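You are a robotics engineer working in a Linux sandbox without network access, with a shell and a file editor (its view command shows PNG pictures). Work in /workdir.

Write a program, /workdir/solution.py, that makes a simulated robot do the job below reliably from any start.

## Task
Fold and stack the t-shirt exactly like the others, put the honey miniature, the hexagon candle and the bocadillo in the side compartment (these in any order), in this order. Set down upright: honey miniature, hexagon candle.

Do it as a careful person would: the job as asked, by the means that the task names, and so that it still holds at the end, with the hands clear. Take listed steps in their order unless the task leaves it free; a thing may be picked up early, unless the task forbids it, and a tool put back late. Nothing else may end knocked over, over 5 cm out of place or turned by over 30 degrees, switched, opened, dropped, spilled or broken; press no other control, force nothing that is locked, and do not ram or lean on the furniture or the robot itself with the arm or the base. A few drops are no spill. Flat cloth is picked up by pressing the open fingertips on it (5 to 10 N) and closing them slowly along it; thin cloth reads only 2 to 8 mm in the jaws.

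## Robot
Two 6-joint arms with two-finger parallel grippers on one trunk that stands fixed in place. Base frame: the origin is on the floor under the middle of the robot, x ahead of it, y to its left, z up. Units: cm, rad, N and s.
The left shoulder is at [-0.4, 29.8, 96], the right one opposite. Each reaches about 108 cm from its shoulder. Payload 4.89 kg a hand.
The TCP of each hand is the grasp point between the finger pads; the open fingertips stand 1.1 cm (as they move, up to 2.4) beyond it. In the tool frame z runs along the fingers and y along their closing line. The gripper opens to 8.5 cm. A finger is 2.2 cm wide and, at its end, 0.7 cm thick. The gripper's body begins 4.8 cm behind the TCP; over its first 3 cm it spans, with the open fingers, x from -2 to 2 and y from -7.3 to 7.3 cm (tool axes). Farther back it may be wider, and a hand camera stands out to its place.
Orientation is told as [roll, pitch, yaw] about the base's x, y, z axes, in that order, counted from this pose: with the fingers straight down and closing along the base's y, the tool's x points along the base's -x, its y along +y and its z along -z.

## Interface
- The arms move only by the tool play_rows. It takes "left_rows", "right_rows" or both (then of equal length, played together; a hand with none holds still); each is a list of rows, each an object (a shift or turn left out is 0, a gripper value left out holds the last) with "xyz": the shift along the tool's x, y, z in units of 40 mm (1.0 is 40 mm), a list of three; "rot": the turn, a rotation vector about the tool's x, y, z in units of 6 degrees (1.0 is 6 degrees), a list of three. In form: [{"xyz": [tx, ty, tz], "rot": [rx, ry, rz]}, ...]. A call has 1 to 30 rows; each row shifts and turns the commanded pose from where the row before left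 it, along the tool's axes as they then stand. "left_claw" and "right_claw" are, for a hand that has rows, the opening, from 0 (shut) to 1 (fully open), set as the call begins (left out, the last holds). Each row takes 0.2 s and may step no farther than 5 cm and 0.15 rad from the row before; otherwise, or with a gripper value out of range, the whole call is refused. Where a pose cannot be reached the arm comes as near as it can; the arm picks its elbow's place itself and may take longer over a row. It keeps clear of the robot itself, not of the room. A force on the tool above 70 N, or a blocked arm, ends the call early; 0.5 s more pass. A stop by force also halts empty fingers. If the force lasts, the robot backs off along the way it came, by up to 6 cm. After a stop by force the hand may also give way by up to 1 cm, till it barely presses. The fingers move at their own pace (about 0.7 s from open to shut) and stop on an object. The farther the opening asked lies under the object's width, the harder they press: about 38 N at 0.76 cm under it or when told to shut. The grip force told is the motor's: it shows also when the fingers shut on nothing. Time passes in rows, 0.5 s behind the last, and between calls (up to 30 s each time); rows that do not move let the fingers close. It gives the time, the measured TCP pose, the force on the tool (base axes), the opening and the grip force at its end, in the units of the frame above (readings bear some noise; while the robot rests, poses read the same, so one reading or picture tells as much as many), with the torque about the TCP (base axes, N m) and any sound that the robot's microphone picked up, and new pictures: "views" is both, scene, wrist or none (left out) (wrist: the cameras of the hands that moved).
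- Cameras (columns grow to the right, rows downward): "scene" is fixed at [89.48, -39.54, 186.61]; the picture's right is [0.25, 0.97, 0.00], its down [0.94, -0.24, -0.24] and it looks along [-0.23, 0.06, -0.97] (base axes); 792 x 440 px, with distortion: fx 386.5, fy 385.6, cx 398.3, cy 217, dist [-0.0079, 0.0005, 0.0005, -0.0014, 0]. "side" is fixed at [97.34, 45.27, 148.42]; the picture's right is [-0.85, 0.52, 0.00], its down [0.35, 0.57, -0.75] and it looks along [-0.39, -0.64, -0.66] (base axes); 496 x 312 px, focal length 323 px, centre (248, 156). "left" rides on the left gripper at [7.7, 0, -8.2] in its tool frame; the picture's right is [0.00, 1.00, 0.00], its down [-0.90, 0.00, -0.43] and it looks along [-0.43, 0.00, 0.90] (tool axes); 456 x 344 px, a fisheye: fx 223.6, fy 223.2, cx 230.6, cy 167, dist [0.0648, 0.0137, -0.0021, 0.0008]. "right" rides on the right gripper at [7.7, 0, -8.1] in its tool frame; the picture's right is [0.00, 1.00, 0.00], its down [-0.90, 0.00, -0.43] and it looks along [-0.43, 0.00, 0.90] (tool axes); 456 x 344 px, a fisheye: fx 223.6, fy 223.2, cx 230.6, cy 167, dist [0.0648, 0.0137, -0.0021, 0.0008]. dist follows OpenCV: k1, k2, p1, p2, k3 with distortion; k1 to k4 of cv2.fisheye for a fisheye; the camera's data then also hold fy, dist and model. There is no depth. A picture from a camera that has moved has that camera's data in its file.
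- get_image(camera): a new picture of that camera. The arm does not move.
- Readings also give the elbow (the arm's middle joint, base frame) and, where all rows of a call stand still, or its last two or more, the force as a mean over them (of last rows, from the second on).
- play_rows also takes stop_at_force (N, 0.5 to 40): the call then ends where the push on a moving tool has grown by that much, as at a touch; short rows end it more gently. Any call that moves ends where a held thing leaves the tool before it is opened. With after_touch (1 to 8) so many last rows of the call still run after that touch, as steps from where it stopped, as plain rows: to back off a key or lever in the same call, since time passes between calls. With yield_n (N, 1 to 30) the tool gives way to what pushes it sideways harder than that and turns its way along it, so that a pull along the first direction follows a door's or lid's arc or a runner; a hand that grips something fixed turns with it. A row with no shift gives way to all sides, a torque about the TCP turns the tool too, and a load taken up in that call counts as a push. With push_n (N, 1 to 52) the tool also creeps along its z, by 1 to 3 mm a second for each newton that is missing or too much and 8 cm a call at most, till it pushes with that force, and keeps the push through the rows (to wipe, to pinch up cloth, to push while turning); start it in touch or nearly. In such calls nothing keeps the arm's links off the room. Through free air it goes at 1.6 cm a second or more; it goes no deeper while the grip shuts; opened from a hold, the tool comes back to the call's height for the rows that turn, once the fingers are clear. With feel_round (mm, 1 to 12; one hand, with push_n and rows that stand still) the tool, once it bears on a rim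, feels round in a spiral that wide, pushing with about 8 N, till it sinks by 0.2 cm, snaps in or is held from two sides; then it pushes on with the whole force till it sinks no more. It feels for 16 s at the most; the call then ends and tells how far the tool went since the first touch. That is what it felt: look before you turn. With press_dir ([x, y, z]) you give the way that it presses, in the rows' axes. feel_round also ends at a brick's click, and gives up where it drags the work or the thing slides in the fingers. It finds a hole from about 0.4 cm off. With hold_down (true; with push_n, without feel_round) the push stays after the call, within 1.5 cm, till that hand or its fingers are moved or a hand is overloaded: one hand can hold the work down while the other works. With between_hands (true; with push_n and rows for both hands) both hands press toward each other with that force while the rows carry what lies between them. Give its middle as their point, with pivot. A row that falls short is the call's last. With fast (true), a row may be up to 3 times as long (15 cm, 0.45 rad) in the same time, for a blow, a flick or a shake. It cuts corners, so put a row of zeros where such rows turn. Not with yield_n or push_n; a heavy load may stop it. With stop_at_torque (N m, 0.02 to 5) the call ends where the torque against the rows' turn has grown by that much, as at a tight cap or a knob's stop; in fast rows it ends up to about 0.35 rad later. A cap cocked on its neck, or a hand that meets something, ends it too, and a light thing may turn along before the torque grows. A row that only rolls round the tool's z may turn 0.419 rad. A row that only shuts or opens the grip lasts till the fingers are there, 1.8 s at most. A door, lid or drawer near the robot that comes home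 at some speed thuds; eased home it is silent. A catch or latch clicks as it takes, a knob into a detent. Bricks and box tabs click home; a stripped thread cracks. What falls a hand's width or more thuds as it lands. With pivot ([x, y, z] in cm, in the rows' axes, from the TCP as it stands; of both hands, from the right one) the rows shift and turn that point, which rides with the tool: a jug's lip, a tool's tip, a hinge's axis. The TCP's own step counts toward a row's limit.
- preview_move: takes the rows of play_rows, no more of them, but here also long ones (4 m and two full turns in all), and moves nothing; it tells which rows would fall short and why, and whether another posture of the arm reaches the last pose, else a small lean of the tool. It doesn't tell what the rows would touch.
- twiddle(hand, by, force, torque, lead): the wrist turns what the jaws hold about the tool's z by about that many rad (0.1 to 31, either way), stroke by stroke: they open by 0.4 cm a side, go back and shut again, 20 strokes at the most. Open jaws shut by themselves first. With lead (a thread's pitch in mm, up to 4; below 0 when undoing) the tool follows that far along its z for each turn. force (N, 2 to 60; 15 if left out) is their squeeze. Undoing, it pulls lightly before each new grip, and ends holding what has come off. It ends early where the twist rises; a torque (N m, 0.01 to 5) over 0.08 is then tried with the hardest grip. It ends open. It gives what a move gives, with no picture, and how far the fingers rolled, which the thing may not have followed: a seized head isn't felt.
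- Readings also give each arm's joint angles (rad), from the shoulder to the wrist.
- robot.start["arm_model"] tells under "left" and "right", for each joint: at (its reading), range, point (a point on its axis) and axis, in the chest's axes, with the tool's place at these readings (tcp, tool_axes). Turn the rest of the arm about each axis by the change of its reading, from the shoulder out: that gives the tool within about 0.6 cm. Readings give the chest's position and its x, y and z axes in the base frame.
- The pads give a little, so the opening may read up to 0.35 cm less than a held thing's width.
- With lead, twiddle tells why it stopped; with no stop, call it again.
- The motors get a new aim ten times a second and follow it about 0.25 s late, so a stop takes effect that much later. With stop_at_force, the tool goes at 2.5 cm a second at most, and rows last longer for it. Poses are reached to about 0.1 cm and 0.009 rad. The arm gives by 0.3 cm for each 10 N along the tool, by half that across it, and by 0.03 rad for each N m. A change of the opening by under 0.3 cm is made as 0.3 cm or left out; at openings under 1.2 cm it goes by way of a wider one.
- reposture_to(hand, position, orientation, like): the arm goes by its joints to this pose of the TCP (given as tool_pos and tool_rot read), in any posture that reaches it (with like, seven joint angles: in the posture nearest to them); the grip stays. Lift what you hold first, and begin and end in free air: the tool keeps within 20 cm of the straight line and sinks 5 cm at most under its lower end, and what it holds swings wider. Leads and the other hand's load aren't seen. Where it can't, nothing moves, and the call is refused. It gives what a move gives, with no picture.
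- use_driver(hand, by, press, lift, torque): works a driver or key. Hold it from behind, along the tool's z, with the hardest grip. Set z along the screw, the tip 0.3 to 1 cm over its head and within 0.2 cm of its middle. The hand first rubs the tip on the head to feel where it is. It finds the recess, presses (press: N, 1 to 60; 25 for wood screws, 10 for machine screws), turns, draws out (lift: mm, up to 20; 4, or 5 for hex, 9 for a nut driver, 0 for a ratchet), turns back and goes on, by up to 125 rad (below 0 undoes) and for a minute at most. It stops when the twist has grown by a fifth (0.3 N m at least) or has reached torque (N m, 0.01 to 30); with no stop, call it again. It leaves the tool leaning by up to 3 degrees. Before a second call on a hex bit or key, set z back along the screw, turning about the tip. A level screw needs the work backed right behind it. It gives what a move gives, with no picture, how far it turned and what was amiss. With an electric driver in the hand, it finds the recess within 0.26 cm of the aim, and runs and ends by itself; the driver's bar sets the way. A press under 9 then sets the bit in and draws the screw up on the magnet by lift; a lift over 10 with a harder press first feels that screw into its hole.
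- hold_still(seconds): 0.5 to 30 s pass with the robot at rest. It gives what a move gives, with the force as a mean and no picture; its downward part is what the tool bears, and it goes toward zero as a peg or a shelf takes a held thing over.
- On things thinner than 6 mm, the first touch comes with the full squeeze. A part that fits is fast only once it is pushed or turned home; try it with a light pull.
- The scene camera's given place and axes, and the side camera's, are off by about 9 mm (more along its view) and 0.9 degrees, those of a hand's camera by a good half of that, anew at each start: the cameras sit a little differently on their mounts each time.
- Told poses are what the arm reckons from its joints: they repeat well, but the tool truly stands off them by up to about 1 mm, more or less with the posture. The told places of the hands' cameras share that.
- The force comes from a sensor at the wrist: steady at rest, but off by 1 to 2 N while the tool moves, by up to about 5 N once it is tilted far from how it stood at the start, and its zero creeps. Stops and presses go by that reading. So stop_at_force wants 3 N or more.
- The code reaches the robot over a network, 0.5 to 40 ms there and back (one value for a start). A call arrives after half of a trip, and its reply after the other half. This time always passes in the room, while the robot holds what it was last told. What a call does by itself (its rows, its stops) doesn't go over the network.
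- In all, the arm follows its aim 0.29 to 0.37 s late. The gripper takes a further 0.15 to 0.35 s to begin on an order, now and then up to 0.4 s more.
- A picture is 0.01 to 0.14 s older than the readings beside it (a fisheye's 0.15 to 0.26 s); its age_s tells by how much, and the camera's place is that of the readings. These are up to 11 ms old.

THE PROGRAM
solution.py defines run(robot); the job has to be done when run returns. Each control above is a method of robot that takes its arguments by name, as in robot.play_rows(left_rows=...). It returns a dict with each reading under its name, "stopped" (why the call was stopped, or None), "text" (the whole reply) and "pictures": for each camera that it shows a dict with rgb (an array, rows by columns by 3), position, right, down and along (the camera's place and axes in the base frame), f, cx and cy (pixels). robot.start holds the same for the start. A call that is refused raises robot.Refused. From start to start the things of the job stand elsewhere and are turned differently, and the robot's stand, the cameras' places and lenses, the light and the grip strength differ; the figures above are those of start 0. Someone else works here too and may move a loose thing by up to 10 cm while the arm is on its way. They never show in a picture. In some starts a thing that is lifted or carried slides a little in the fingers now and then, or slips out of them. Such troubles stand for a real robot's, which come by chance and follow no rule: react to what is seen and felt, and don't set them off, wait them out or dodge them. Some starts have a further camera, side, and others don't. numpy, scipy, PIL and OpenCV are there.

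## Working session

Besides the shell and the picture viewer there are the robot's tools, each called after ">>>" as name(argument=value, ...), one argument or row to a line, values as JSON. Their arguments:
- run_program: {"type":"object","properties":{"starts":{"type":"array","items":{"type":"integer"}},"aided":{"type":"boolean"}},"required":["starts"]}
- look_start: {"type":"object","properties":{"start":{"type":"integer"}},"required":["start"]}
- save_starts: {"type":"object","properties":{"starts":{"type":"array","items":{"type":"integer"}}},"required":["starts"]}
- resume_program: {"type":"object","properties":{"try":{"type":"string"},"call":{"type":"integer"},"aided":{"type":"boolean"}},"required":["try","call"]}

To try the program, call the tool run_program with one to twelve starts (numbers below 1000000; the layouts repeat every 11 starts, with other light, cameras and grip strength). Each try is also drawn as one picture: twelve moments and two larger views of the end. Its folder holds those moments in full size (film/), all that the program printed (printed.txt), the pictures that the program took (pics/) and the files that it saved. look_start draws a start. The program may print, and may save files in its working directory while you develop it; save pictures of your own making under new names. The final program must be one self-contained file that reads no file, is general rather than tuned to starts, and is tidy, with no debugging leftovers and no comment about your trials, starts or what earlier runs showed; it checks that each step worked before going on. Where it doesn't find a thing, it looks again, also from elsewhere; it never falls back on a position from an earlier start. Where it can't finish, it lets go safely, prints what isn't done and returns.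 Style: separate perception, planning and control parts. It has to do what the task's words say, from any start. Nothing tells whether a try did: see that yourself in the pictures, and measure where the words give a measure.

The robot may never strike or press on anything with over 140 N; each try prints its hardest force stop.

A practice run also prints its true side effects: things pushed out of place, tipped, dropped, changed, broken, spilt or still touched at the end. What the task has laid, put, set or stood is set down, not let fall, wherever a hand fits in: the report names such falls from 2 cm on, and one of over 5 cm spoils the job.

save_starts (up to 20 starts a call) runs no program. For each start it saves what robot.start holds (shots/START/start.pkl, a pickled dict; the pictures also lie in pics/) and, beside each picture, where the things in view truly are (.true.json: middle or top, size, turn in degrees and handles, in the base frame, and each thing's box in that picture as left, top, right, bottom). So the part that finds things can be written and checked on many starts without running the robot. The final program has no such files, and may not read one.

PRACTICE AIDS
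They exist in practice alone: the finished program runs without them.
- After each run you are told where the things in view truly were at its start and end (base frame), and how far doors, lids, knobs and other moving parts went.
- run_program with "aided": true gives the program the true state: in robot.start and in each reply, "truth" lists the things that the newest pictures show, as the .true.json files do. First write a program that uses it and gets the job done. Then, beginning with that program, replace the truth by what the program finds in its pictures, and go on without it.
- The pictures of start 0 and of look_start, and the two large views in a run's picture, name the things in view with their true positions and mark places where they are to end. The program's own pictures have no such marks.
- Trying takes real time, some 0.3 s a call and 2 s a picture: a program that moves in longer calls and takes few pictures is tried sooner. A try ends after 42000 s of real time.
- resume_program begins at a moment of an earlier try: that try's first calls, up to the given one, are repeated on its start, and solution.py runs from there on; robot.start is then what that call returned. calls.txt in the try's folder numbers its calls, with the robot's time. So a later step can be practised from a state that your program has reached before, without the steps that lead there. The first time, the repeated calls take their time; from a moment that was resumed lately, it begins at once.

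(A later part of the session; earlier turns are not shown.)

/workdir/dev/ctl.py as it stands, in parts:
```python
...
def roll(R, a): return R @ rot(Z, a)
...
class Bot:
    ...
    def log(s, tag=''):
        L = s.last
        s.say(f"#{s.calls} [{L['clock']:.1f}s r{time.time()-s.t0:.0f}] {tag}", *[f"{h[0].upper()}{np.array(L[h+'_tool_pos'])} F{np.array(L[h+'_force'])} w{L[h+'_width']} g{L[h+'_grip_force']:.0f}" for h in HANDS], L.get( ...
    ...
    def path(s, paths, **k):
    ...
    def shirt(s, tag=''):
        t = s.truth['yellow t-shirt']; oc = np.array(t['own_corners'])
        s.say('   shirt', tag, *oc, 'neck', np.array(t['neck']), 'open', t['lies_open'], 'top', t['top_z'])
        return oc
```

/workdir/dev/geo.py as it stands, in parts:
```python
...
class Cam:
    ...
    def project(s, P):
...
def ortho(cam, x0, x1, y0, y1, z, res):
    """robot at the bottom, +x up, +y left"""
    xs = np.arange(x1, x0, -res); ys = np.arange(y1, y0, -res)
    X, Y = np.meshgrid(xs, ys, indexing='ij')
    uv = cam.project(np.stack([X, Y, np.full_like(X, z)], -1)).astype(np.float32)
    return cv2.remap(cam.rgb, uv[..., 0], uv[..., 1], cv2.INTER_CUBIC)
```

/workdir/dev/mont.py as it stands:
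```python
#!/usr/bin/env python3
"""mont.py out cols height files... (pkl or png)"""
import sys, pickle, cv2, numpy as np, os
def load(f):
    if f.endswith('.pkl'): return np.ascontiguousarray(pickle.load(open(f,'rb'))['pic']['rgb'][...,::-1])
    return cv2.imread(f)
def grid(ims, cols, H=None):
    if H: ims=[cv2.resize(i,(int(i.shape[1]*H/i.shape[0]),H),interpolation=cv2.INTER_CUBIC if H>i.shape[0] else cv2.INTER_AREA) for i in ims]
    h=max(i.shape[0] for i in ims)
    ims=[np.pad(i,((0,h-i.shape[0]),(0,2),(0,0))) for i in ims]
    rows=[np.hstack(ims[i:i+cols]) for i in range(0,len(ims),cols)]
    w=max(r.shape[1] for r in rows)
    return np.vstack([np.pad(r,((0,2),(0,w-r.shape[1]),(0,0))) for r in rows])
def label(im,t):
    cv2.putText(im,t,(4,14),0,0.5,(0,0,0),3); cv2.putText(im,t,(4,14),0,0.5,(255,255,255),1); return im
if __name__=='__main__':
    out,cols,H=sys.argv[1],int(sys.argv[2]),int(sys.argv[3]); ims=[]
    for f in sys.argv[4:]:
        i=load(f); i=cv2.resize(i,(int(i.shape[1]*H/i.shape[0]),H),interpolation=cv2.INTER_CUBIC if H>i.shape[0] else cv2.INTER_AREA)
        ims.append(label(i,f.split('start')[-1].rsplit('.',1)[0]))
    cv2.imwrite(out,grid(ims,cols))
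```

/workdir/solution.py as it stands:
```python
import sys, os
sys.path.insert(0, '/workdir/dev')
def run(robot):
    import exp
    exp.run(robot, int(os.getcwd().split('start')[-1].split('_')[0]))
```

View /workdir/v/a.png

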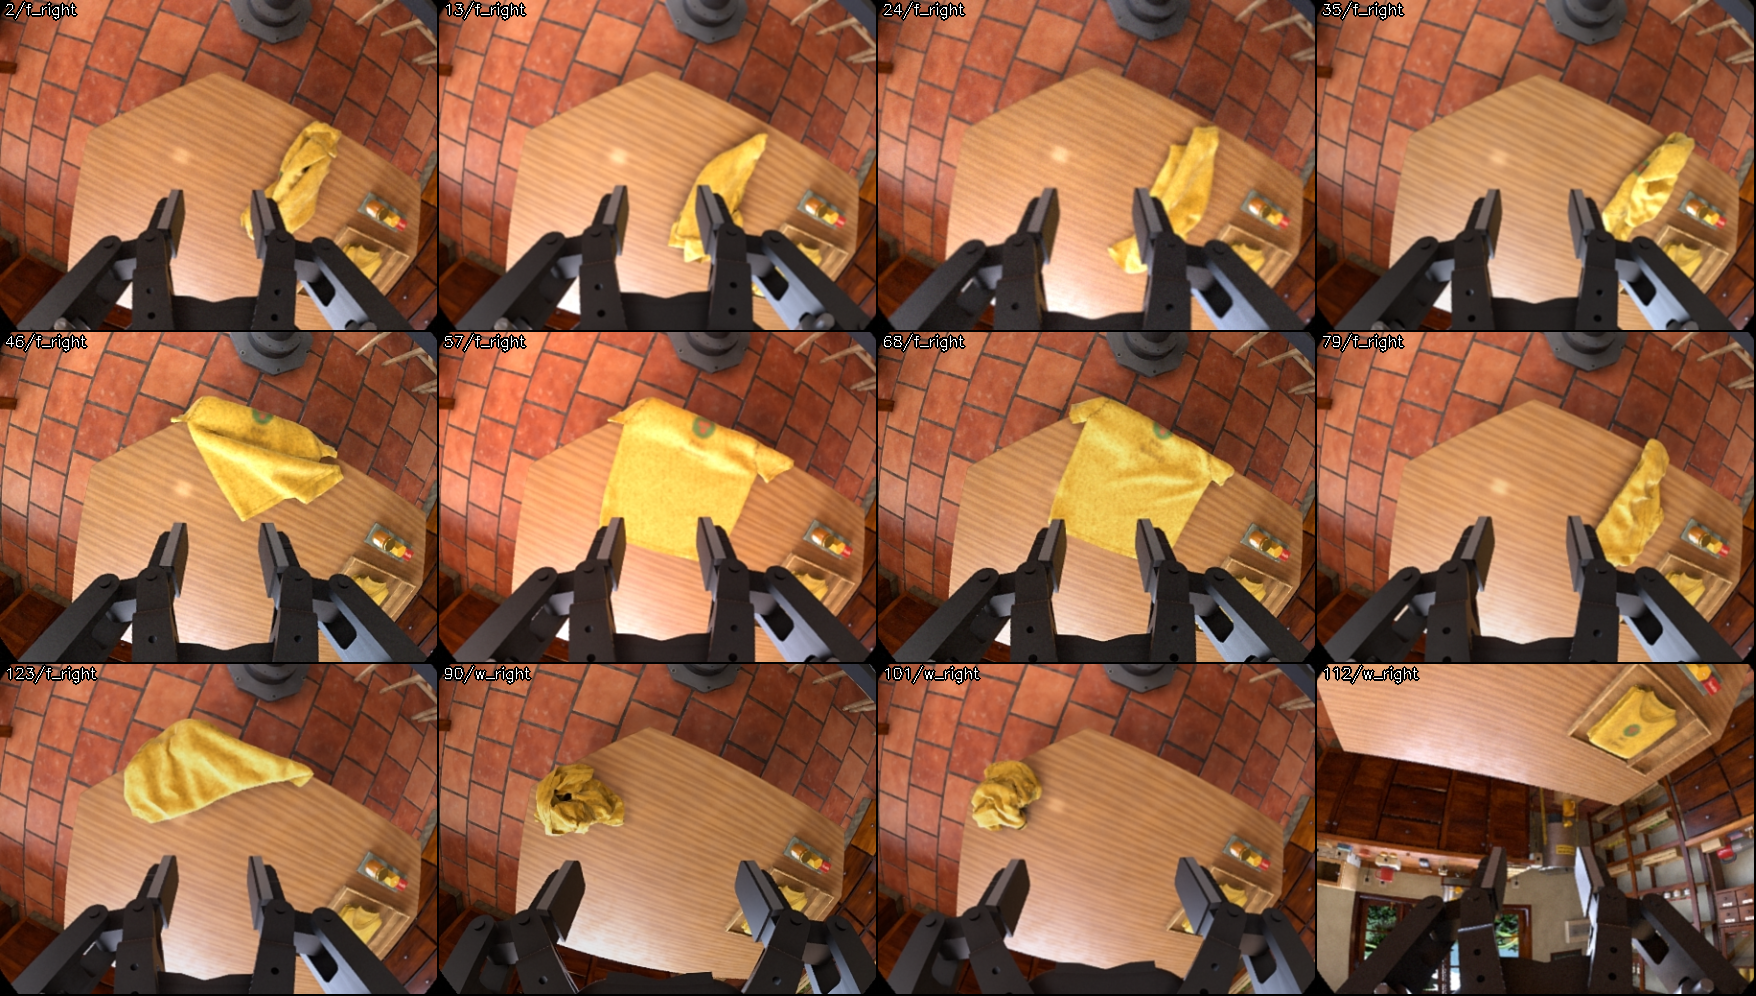

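```bash
cd /workdir; for s in 13 24 46 68 79 90 101 123; do echo == $s; grep -E 'shirt (h1|g1|h2|s) |air grasp' runs/005_start$s/log.txt | sed 's/F\[[^]]*\]//g' | cut -c1-150; done; python3 - <<'EOF'
import sys; sys.path.insert(0,'dev')
from mont import *
import os
ims=[]
for s in (13,24,46,57,68,79,90,101,123):
    for t in ('h1_left','h2_right'):
        f=f'runs/005_start{s}/{t}.pkl'
        if os.path.exists(f):
            i=load(f)[::-1,::-1][30:310,150:300]; ims.append(label(cv2.resize(i,None,fx=1.6,fy=1.6,interpolation=cv2.INTER_CUBIC),f'{s} {t}'))
cv2.imwrite('v/a.png',grid(ims,8))
EOF
```

```text
== 13
   shirt h1 [ 78.3  -5.7 115.3] [77.7  4.8 98.9] [ 74.6  -2.1 101.1] [ 73.8   1.7 147.3] neck [ 76.2  -2.4 122.9] open 0.13 top 148.8
#8 [15.2s r402] air grasp L[ 77.3   5.1 100.7]  w0.2 g41 R[ 72.    0.1 148. ]  w0.2 g38 
   shirt g1 [ 74.9  -5.3 114.8] [80.5  3.6 99.2] [ 71.8  -1.4 100.8] [ 73.8   1.7 147.2] neck [ 74.4  -2.2 122.6] open 0.13 top 148.8
   shirt h2 [ 76.5   2.5 122.5] [ 74.   -1.8 146.1] [ 75.1   3.5 118.9] [ 69.  -10.9 102.9] neck [ 78.4  -2.6 108.5] open 0.14 top 149.9
#20 [32.1s r918] air grasp L[ 72.1  -0.  148. ]  w0.2 g41 R[ 57.8   6.  127.4]  w0.0 g30 
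   shirt s [ 85.1  23.4 103.6] [ 81.3  19.9 127.6] [ 84.   24.9 100.3] [73.3 13.6 83.9] neck [85.7 18.  89.9] open 0.13 top 131.2
== 24
   shirt h1 [ 74.7   7.3 114. ] [77.1  3.9 99. ] [ 78.2  -4.  100.8] [ 74.2   1.8 146.7] neck [ 81.8  -0.6 122.9] open 0.12 top 148.5
#8 [15.1s r427] air grasp L[ 76.7   4.2 100.8]  w0.2 g22 R[ 72.   -0.1 148. ]  w0.24 g22 
   shirt g1 [ 76.4   8.  114.1] [76.6  4.4 98.5] [ 73.6  -2.6 100.4] [ 74.2   1.8 146.6] neck [ 80.   -2.2 122.5] open 0.11 top 148.5
   shirt h2 [ 67.9   3.4 127.6] [ 71.9   0.1 145.7] [ 69.6  -1.5 117.4] [ 76.   -7.8 105.9] neck [ 70.2  -0.9 110.7] open 0.12 top 150.6
#17 [27.2s r887] air grasp L[ 72.   -0.  147.9]  w0.2 g21 R[ 52.8   3.5 131.6]  w0.0 g12 
   shirt s [ 76.6  27.1 109.7] [ 79.7  22.4 127.7] [77.4 21.2 99.2] [81.7 13.9 87.2] neck [78.3 23.1 92.3] open 0.13 top 132.8
== 46
   shirt h1 [ 74.4  -6.  113.1] [77.4 -2.  97.5] [68.3  3.4 98.8] [ 73.9   1.1 146.7] neck [ 70.2  -4.9 121.9] open 0.11 top 148.4
#8 [19.4s r627] air grasp L[77.1 -1.6 99.3]  w0.2 g23 R[ 71.9  -0.1 148. ]  w0.15 g23 
   shirt g1 [ 81.2   0.9 112.6] [80.7 -4.4 97.5] [76.4 -1.1 99.1] [ 74.    1.1 146.7] neck [ 70.2  -5.4 122. ] open 0.11 top 148.4
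   shirt s [ 84.8   7.2 111.6] [ 81.3  24.3 128.1] [ 79.5  27.1 129.9] [ 81.5 -24.3 128.5] neck [ 78.1   3.  123.7] open 0.24 top 133.2
== 68
   shirt h1 [ 79.3  -7.3 115.9] [80.2  8.8 99.3] [ 68.4  -2.3 100.7] [ 73.6   1.1 145.9] neck [ 77.5  -3.6 122.8] open 0.13 top 148.8
#8 [14.3s r384] air grasp L[ 68.1  -1.9 102.5]  w0.33 g29 R[ 72.  -0. 148.]  w0.2 g29 
   shirt g1 [ 81.9  -2.3 114.8] [72.9 11.4 99.3] [ 69.8  -4.2 100.6] [ 73.6   1.  145.9] neck [ 79.2  -1.9 122.6] open 0.13 top 148.8
   shirt s [ 81.6  -7.7 102.1] [ 81.7  20.1 104.4] [ 80.8  23.  127.5] [ 81.3 -23.2 127.7] neck [ 78.8   2.8 122.5] open 0.16 top 132.9
== 79
   shirt h1 [ 76.   -4.9 114.6] [79.4  1.3 98.9] [ 72.6  -3.1 101.1] [ 73.4   1.2 146.3] neck [ 74.2  -3.8 122.9] open 0.13 top 149.1
#8 [16.6s r487] air grasp L[ 79.    1.7 100.8]  w0.24 g35 R[ 72.    0.  147.9]  w0.19 g35 
   shirt g1 [ 73.2  -4.7 114.5] [79.9  1.  98.6] [ 70.8  -1.6 100.8] [ 73.4   1.2 146.3] neck [ 72.   -3.  122.8] open 0.11 top 149.0
   shirt h2 [ 72.    2.5 123.3] [ 73.   -0.7 145.9] [ 67.5   4.4 121.9] [ 76.6  -3.3 102.7] neck [ 68.   -0.1 111.3] open 0.12 top 150.4
#17 [28.3s r912] air grasp L[ 72.    0.1 148. ]  w0.24 g35 R[ 52.4   4.1 126.9]  w0.0 g26 
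   shirt s [ 80.6  27.  105. ] [ 80.5  23.3 127.7] [ 76.5  29.5 104.1] [81.8 20.  84.2] neck [76.4 25.  93.3] open 0.13 top 132.5
== 90
   shirt h1 [ 72.3   7.2 114.4] [76.7  4.6 99.4] [ 78.7  -3.2 101.5] [ 73.4   1.3 146.2] neck [ 82.   -0.1 123.5] open 0.12 top 148.6
#8 [19.2s r530] air grasp L[ 76.3   5.  101.2]  w0.24 g26 R[ 72.1  -0.  148. ]  w0.24 g38 
   shirt g1 [ 74.6   8.4 114.7] [76.3  4.8 99. ] [ 75.2  -2.5 101.2] [ 73.4   1.3 146.2] neck [ 80.3  -1.9 123.3] open 0.11 top 148.6
   shirt h2 [ 67.3  -0.3 126.6] [ 72.   -0.2 145.7] [ 68.2  -0.2 117.1] [ 79.2  -8.4 106. ] neck [ 72.8   2.4 110.2] open 0.13 top 150.8
== 101
   shirt h1 [ 77.3  -8.  115.4] [81.1  0.7 99. ] [ 70.8  -1.  100.7] [ 73.7   1.6 147.2] neck [ 76.9  -3.9 123.8] open 0.11 top 149.0
#8 [15.7s r448] air grasp L[ 80.7   1.1 100.8]  w0.22 g38 R[ 72.   -0.  147.9]  w0.18 g39 
   shirt g1 [ 83.1  -4.5 115.1] [82.4 -0.3 99.5] [ 72.6  -4.5 100.6] [ 73.7   1.6 147.2] neck [ 80.7  -1.6 123.9] open 0.1 top 149.0
   shirt h2 [ 75.1  -1.8 127.3] [ 73.7  -1.4 146.7] [ 74.6   0.8 114.8] [ 67.5  -5.1 102.9] neck [ 71.3   0.1 107.3] open 0.12 top 150.3
== 123
   shirt h1 [ 70.   -1.5 114.1] [74.5 -3.1 98.8] [ 76.1   6.7 100.7] [ 73.9   1.8 147.6] neck [ 68.2   3.6 123.1] open 0.12 top 148.9
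#8 [14.1s r366] air grasp L[ 74.1  -2.7 100.5]  w0.18 g42 R[ 72.   0. 148.]  w0.18 g42 
   shirt g1 [ 70.   -1.1 114.1] [75.5 -4.1 98.4] [ 76.2   4.9 100.1] [ 73.9   1.8 147.5] neck [ 68.    3.5 123.1] open 0.11 top 148.8
   shirt h2 [ 77.9  -3.  121. ] [ 73.5  -1.4 145.8] [ 75.6  -4.2 121.6] [ 81.5   1.4 102.3] neck [ 64.9   3.6 111.7] open 0.13 top 150.2
#20 [36.2s r1172] air grasp L[ 71.9  -0.  147.9]  w0.18 g42 R[ 74.8  -5.5 121.7]  w0.63 g22 
   shirt s [ 79.5 -16.6 129.8] [ 80.8  14.8 127.6] [ 80.5 -14.7 128.8] [ 74.6 -17.9 111.1] neck [ 82.  -10.9 107.8] open 0.15 top 133.4
```

View /workdir/v/a.png

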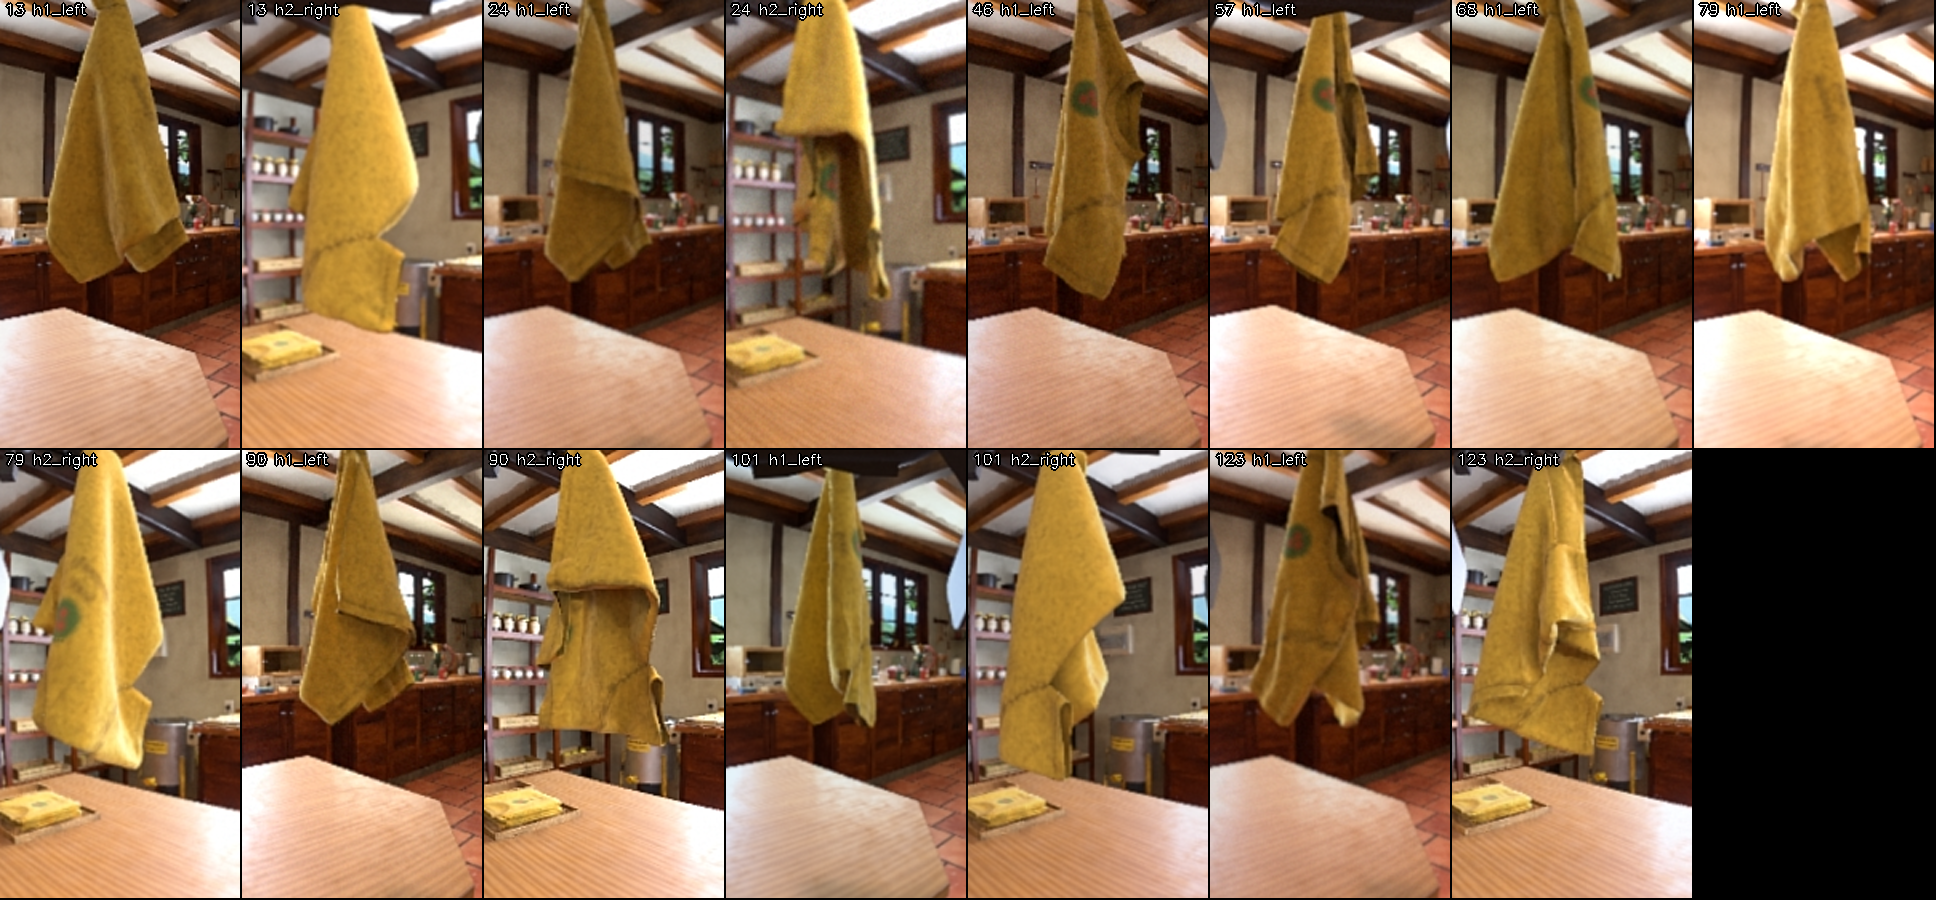

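```bash
cd /workdir
cd dev; cat > t3.py <<'EOF'
import pickle, numpy as np, cv2, json
from geo import *; from mont import *
from scipy.optimize import least_squares, minimize
def mask(im):
    f=cv2.GaussianBlur(im.astype(np.float32),(0,0),1)+1
    return np.log(f[...,1]/f[...,0])
ims=[]
for s in (2,13,0,11,8,9):
    d=pickle.load(open(f'../shots/{s}/start.pkl','rb')); res=0.4
    im=ortho(Cam(d['pictures']['scene']),10,170,-110,110,74.5,res).copy()
    g=mask(im); ims.append(cv2.applyColorMap(np.clip((g+1.0)*255,0,255).astype(np.uint8),cv2.COLORMAP_TURBO))
    for x in range(20,170,20): cv2.line(ims[-1],(0,int((170-x)/res)),(8,int((170-x)/res)),(255,255,255))
cv2.imwrite('../v/a.png',grid(ims,3))
EOF
python3 t3.py
```

```text
(no output)
```

View /workdir/v/a.png

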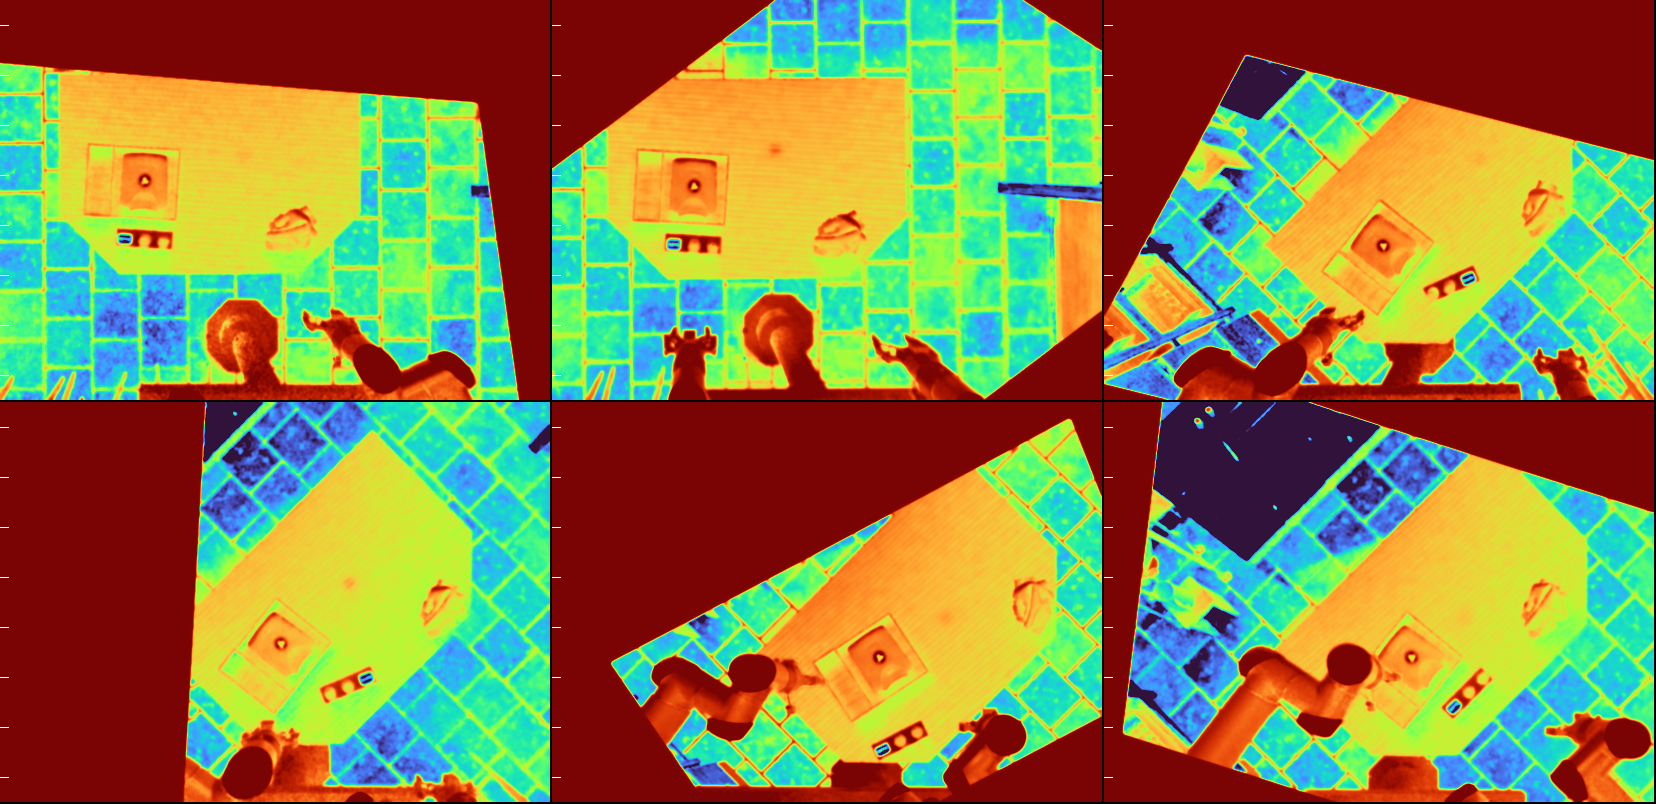

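```bash
cd /workdir/dev; cat > t4.py <<'EOF'
import pickle, numpy as np, cv2, json
from geo import *; from mont import *
from scipy.ndimage import map_coordinates
POLY=np.array([[24,0],[96,0],[120,24],[120,80],[0,80],[0,24]],float)
def edge_pts():
    P=[];N=[]
    for a,b in zip(POLY,np.roll(POLY,-1,0)):
        n=int(np.linalg.norm(b-a)/2); t=(b-a)/np.linalg.norm(b-a)
        P+=list(np.linspace(a,b,n)); N+=[[-t[1],t[0]]]*n
    return np.array(P),np.array(N)
P,N=edge_pts(); out={}; ims=[]
for L in range(11):
    cams=[Cam(pickle.load(open(f'../shots/{s}/start.pkl','rb'))['pictures']['scene']) for s in (L,L+11) if s<20]
    gs=[np.log((cv2.GaussianBlur(c.rgb.astype(np.float32),(0,0),1.5)[...,1]+1)/(cv2.GaussianBlur(c.rgb.astype(np.float32),(0,0),1.5)[...,0]+1)) for c in cams]
    A=np.array([[0,-1],[1,0.]]) if L==2 else np.array([[1,-1],[1,1]])*np.sqrt(.5)
    A=A if L!=2 else np.array([[0,-1],[1,0.]])
    best=(-9,)
    def sc(o):
        t=0
        for c,g in zip(cams,gs):
            v=[map_coordinates(g,c.project(np.c_[(P+N*k)@A+o,np.full(len(P),74.5)]).T[::-1],order=1,cval=np.nan) for k in (1,-1)]
            t+=np.nansum(np.clip(v[0]-v[1],-0.15,0.15))
        return t
    c0=(60,87) if L==2 else (14,-14)
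    best=max(((sc(np.array([x,y])),x,y) for x in np.arange(c0[0]-14,c0[0]+14,1.) for y in np.arange(c0[1]-22,c0[1]+22,1.)))
    o=np.array(best[1:]); f=lambda p:(np.array(p)[...,:2]-o)@A.T
    th={t['name']:t for c in('side','left','right','scene') for t in json.load(open(f'../shots/{L}/pics/000_{c}.true.json'))['things']}
    def rect(t):
        a=np.radians(t['yaw']); R=np.array([[np.cos(a),np.sin(a)],[-np.sin(a),np.cos(a)]])
        return np.array([[1,1],[-1,1],[-1,-1],[1,-1]])*np.array(t['size'][:2])/2@R+t['centre'][:2]
    th.setdefault('gift hamper',dict(centre=[96.7,57.3],size=[36,28],yaw=86)); th.setdefault('gift board',dict(centre=[74.2,52.9],size=[22,6.5],yaw=86))
    out[L]=dict(table=POLY@A+o,hamper=rect(th['gift hamper']),board=rect(th['gift board']),A=A,o=o)
    print(L,o,'Lbase',f([6,42]).round(0),'Rbase',f([6,-42]).round(0))
    im=np.full((360,480,3),255,np.uint8); g=lambda p:np.round(np.stack([(p[...,0]+5)*3.6,(90-p[...,1])*3.6],-1)).astype(int)
    cv2.polylines(im,[g(POLY)],True,(0,0,0),2)
    for k in('hamper','board'): cv2.fillPoly(im,[g(f(out[L][k]))],(60,100,160))
    cv2.circle(im,tuple(g(f(th['yellow t-shirt']['centre']))),35,(0,200,230),-1)
    for y,c in((42,(0,160,0)),(-42,(200,0,0))):
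        for r in (92,105): cv2.circle(im,tuple(g(f([6,y]))),int(r*3.6),c,1+(r>100))
    for u in range(0,121,10):
        for v in range(0,81,10): cv2.circle(im,tuple(g(np.array([u,v]))),1,(0,0,0),-1)
    ims.append(label(im,str(L)))
pickle.dump(out,open('layouts.pkl','wb'))
cv2.imwrite('../v/a.png',grid(ims,4))
EOF
python3 t4.py
```

```text
0 [ 17. -10.] Lbase [-45.  29.] Rbase [ 15. -30.]
1 [ 8. -8.] Lbase [-37.  34.] Rbase [ 23. -25.]
2 [59. 87.] Lbase [ 45. -53.] Rbase [129. -53.]
3 [ 12. -15.] Lbase [-45.  36.] Rbase [ 15. -23.]
4 [  8. -23.] Lbase [-47.  45.] Rbase [ 12. -15.]
5 [  8. -15.] Lbase [-42.  39.] Rbase [ 18. -21.]
6 [16. -9.] Lbase [-43.  29.] Rbase [ 16. -30.]
7 [  8. -15.] Lbase [-42.  39.] Rbase [ 18. -21.]
8 [  8. -24.] Lbase [-48.  45.] Rbase [ 11. -14.]
9 [ 13. -14.] Lbase [-45.  35.] Rbase [ 15. -25.]
10 [17. -7.] Lbase [-42.  27.] Rbase [ 17. -33.]
```

View /workdir/v/a.png

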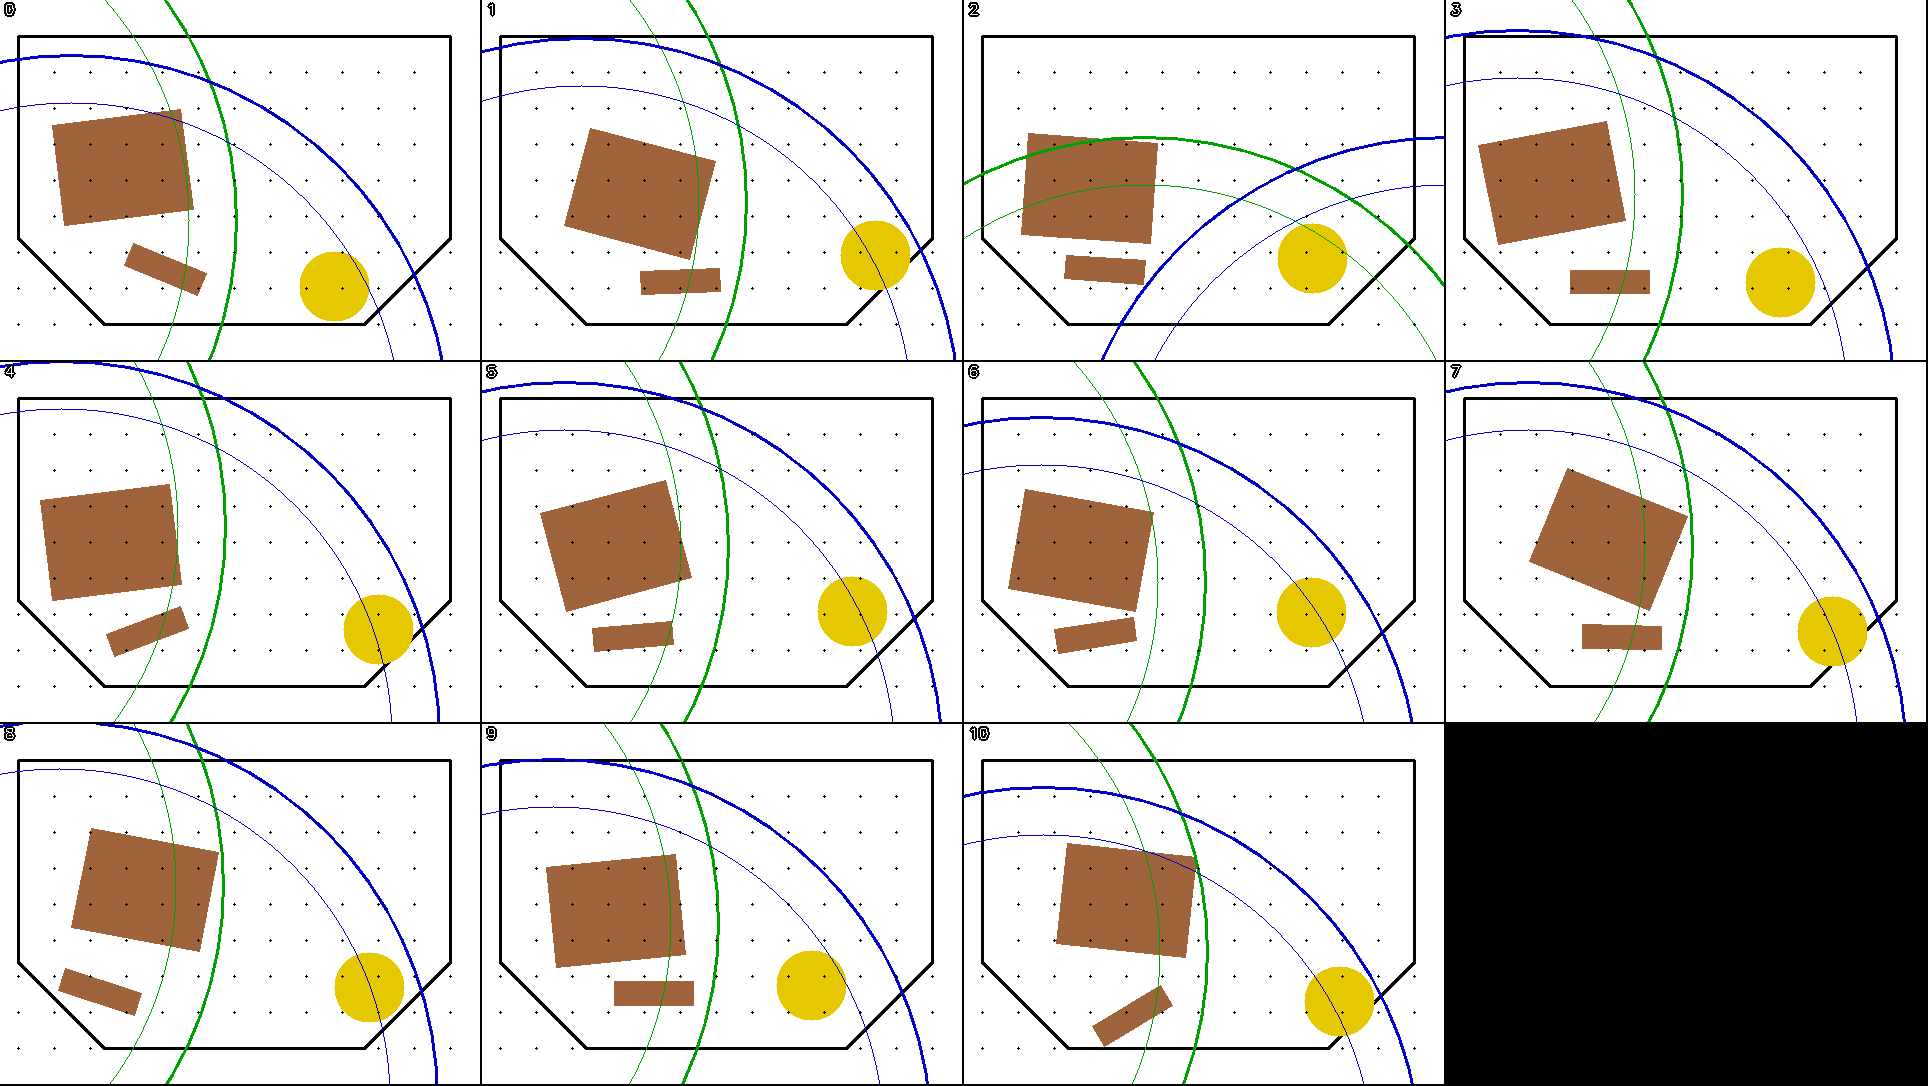

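```bash
cd /workdir/dev; cat > t5.py <<'EOF'
import pickle, numpy as np, cv2, json
from geo import *; from mont import *
ims=[]
for s,c in ((57,'right'),(57,'scene'),(68,'right')):
    d=pickle.load(open(f'../runs/005_start{s}/f_{c}.pkl','rb')); res=0.1
    im=np.ascontiguousarray(ortho(Cam(d['pic']),52,98,-26,34,75,res)[...,::-1])
    t=[t for t in d['truth'] if t['name']=='yellow t-shirt'][0]
    for p in t['own_corners']+[t['neck']]: cv2.circle(im,(int((34-p[1])/res),int((98-p[0])/res)),4,(255,0,0),-1)
    ims.append(im)
for s,c in ((57,'scene'),(57,'side'),(68,'side')): ims.append(cv2.resize(load(f'../runs/005_start{s}/s_{c}.pkl'),(600,377)))
cv2.imwrite('../v/a.png',grid(ims,3))
EOF
python3 t5.py
```

```text
(no output)
```

View /workdir/v/a.png

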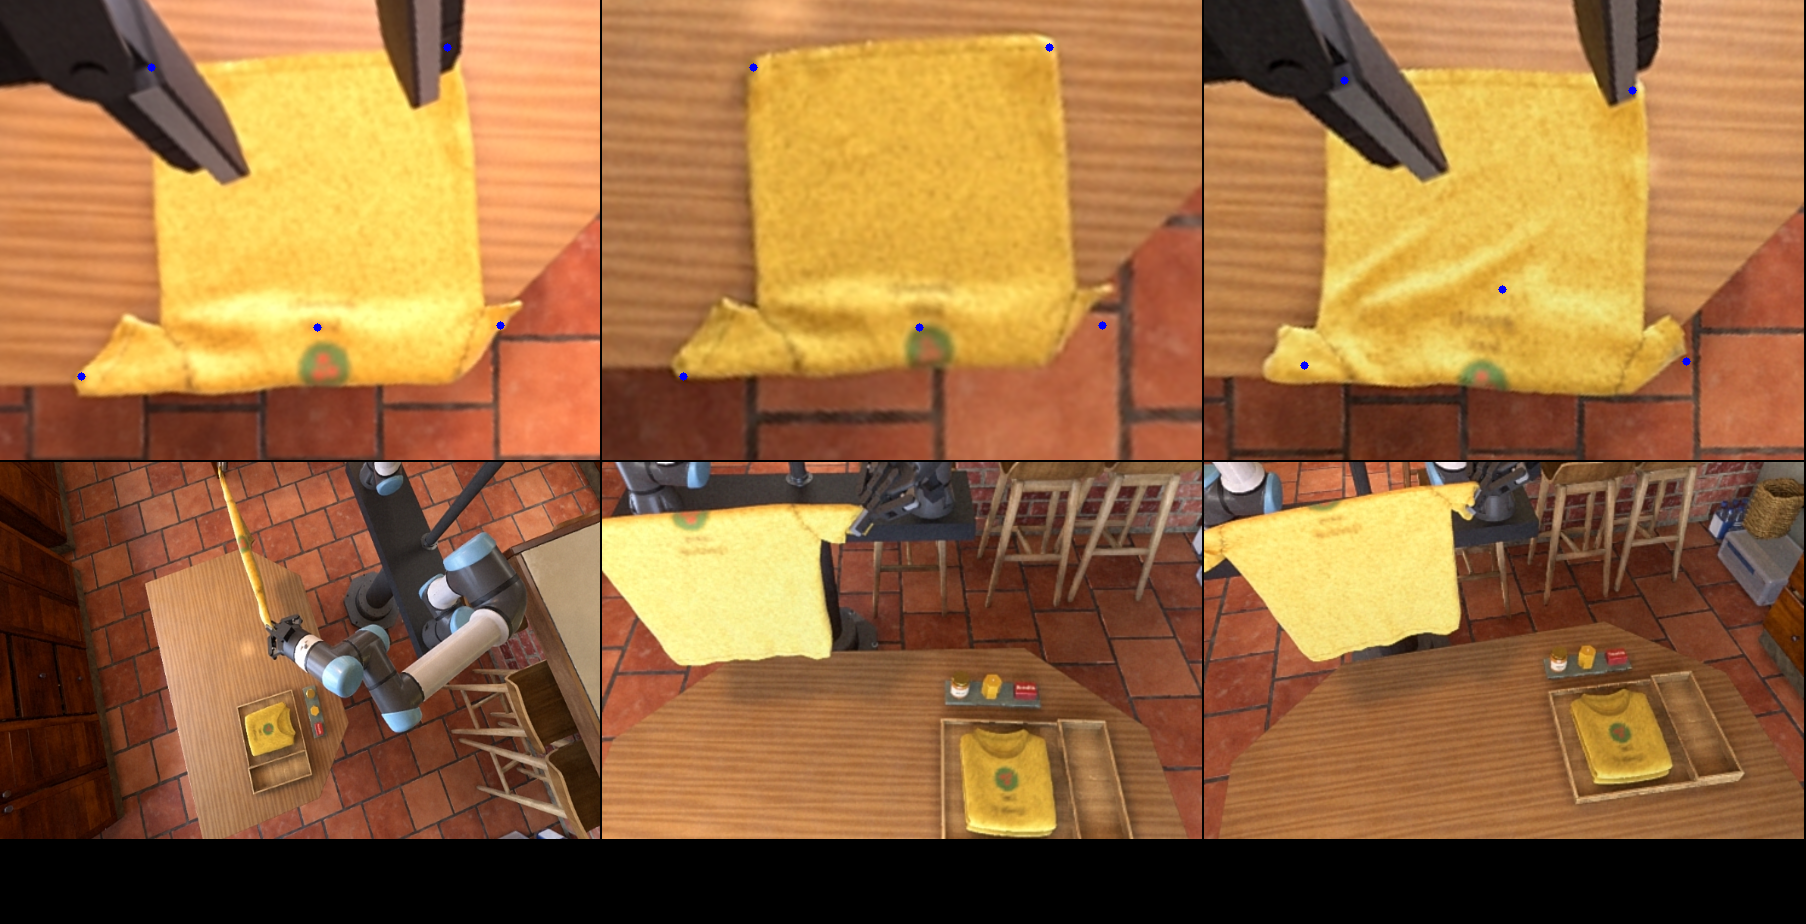

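```bash
cd /workdir/dev; cat > t6.py <<'EOF'
import pickle, numpy as np, cv2
from scipy.ndimage import distance_transform_edt as edt, map_coordinates
from mont import *
Ls=pickle.load(open('layouts.pkl','rb'))
half=np.array([[15.5,0],[15.7,12],[16,25],[21,25],[24.5,32],[15,40],[6,44]]); OUT=np.vstack([half,half[::-1]*[-1,1],[[0,0]]])
LB,RB=np.array([6,42]),np.array([6,-42])
def sdf(polys):
    m=np.zeros((200,260),np.uint8)
    for p in polys: cv2.fillPoly(m,[np.round(np.c_[p[:,1]+130,p[:,0]]*16).astype(int)],1,shift=4)
    return edt(m==0)-edt(m>0)
res={}
for L,d in Ls.items():
    tab=-sdf([d['table']]); obs=sdf([d['hamper'],d['board']]); 
    look=lambda F,p: map_coordinates(F,[p[...,0],p[...,1]+130],order=1,mode='nearest')
    X,Y,A=np.meshgrid(np.arange(60,110,1.5),np.arange(-80,40,1.5),np.radians(np.arange(0,360,5)),indexing='ij')
    c=np.stack([X,Y],-1).reshape(-1,2); A=A.ravel(); a=np.c_[np.cos(A),np.sin(A)]; n=np.c_[-a[:,1],a[:,0]]
    W=lambda p: c+p[0]*n+(p[1]-22)*a
    rl=lambda p:105-np.linalg.norm(W(p)-LB,axis=1); rr=lambda p:105-np.linalg.norm(W(p)-RB,axis=1)
    base=np.min([np.minimum(look(tab,W(p))-0,look(obs,W(p))-0) for p in OUT]+[np.maximum(rl(p),rr(p)) for p in [(14,1.5),(-14,1.5),(20,30),(-20,30),(0,41)]],0)
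    txt=f'{L}: flat {base.max():.1f}'
    for name,pts in dict(slv=[(23,0),(23,31)],rev=[(23,14),(23,42)],hem=[(14.5,43),(14.5,1)],shl=[(14,0),(14,39)]).items():
        for sg in (1,-1):
            m=np.min([base]+[rl((sg*x,y)) for x,y in pts]+[rr((-sg*x,y)) for x,y in pts],0); i=m.argmax()
            txt+=f' | {name}{sg:+d} {m[i]:5.1f} a{np.degrees(A[i]):4.0f}'
    print(txt)
EOF
python3 t6.py
```

```text
0: flat 3.6 | slv+1   2.6 a  15 | slv-1   1.4 a 320 | rev+1   1.4 a 320 | rev-1   1.7 a 195 | hem+1   1.4 a 320 | hem-1   1.4 a 320 | shl+1   1.4 a 320 | shl-1   1.4 a 320
1: flat 4.1 | slv+1   3.1 a  20 | slv-1   1.2 a 120 | rev+1   1.2 a 120 | rev-1   2.4 a 225 | hem+1   1.2 a 120 | hem-1   1.2 a 120 | shl+1   1.2 a 120 | shl-1   1.3 a 225
2: flat 3.4 | slv+1   3.0 a   0 | slv-1   2.4 a 180 | rev+1   2.8 a   0 | rev-1   2.4 a 175 | hem+1   1.6 a 350 | hem-1   2.8 a  75 | shl+1   2.7 a 355 | shl-1   3.4 a  75
3: flat 7.0 | slv+1   6.4 a  20 | slv-1   1.7 a 250 | rev+1   2.6 a  20 | rev-1   3.8 a 225 | hem+1   2.7 a  40 | hem-1   2.2 a 230 | shl+1   2.9 a  35 | shl-1   2.6 a 225
4: flat 8.3 | slv+1   6.3 a  35 | slv-1   2.9 a 240 | rev+1   3.8 a  30 | rev-1   3.6 a 215 | hem+1   1.5 a  40 | hem-1   1.6 a 220 | shl+1   1.9 a  40 | shl-1   1.4 a 215
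5: flat 6.8 | slv+1   5.6 a  30 | slv-1   2.6 a 215 | rev+1   2.2 a  25 | rev-1   4.5 a 225 | hem+1   1.7 a 330 | hem-1   2.5 a 220 | shl+1   1.7 a 330 | shl-1   2.5 a 220
6: flat 5.1 | slv+1   4.3 a  20 | slv-1   1.4 a 125 | rev+1   1.4 a 125 | rev-1   3.3 a 235 | hem+1   1.6 a  45 | hem-1   2.8 a 225 | shl+1   1.8 a  40 | shl-1   2.8 a 225
7: flat 4.3 | slv+1   1.4 a  20 | slv-1   0.8 a 210 | rev+1   1.3 a 115 | rev-1   2.7 a 210 | hem+1   1.3 a 115 | hem-1   0.4 a 110 | shl+1   1.3 a 115 | shl-1   0.0 a 110
8: flat 5.4 | slv+1   1.3 a  30 | slv-1   2.0 a 220 | rev+1   1.1 a 125 | rev-1   2.9 a 215 | hem+1   1.1 a 125 | hem-1   0.9 a 305 | shl+1   1.1 a 125 | shl-1   1.1 a 305
9: flat 4.4 | slv+1   2.9 a  35 | slv-1   1.4 a 140 | rev+1   1.4 a 140 | rev-1   1.8 a 215 | hem+1   1.4 a 140 | hem-1   1.4 a 140 | shl+1   1.4 a 140 | shl-1   1.4 a 140
10: flat 1.4 | slv+1   0.7 a 125 | slv-1   0.4 a 315 | rev+1   1.4 a 130 | rev-1   1.4 a 130 | hem+1   1.4 a 130 | hem-1   0.4 a 315 | shl+1   1.4 a 130 | shl-1   0.4 a 315
```

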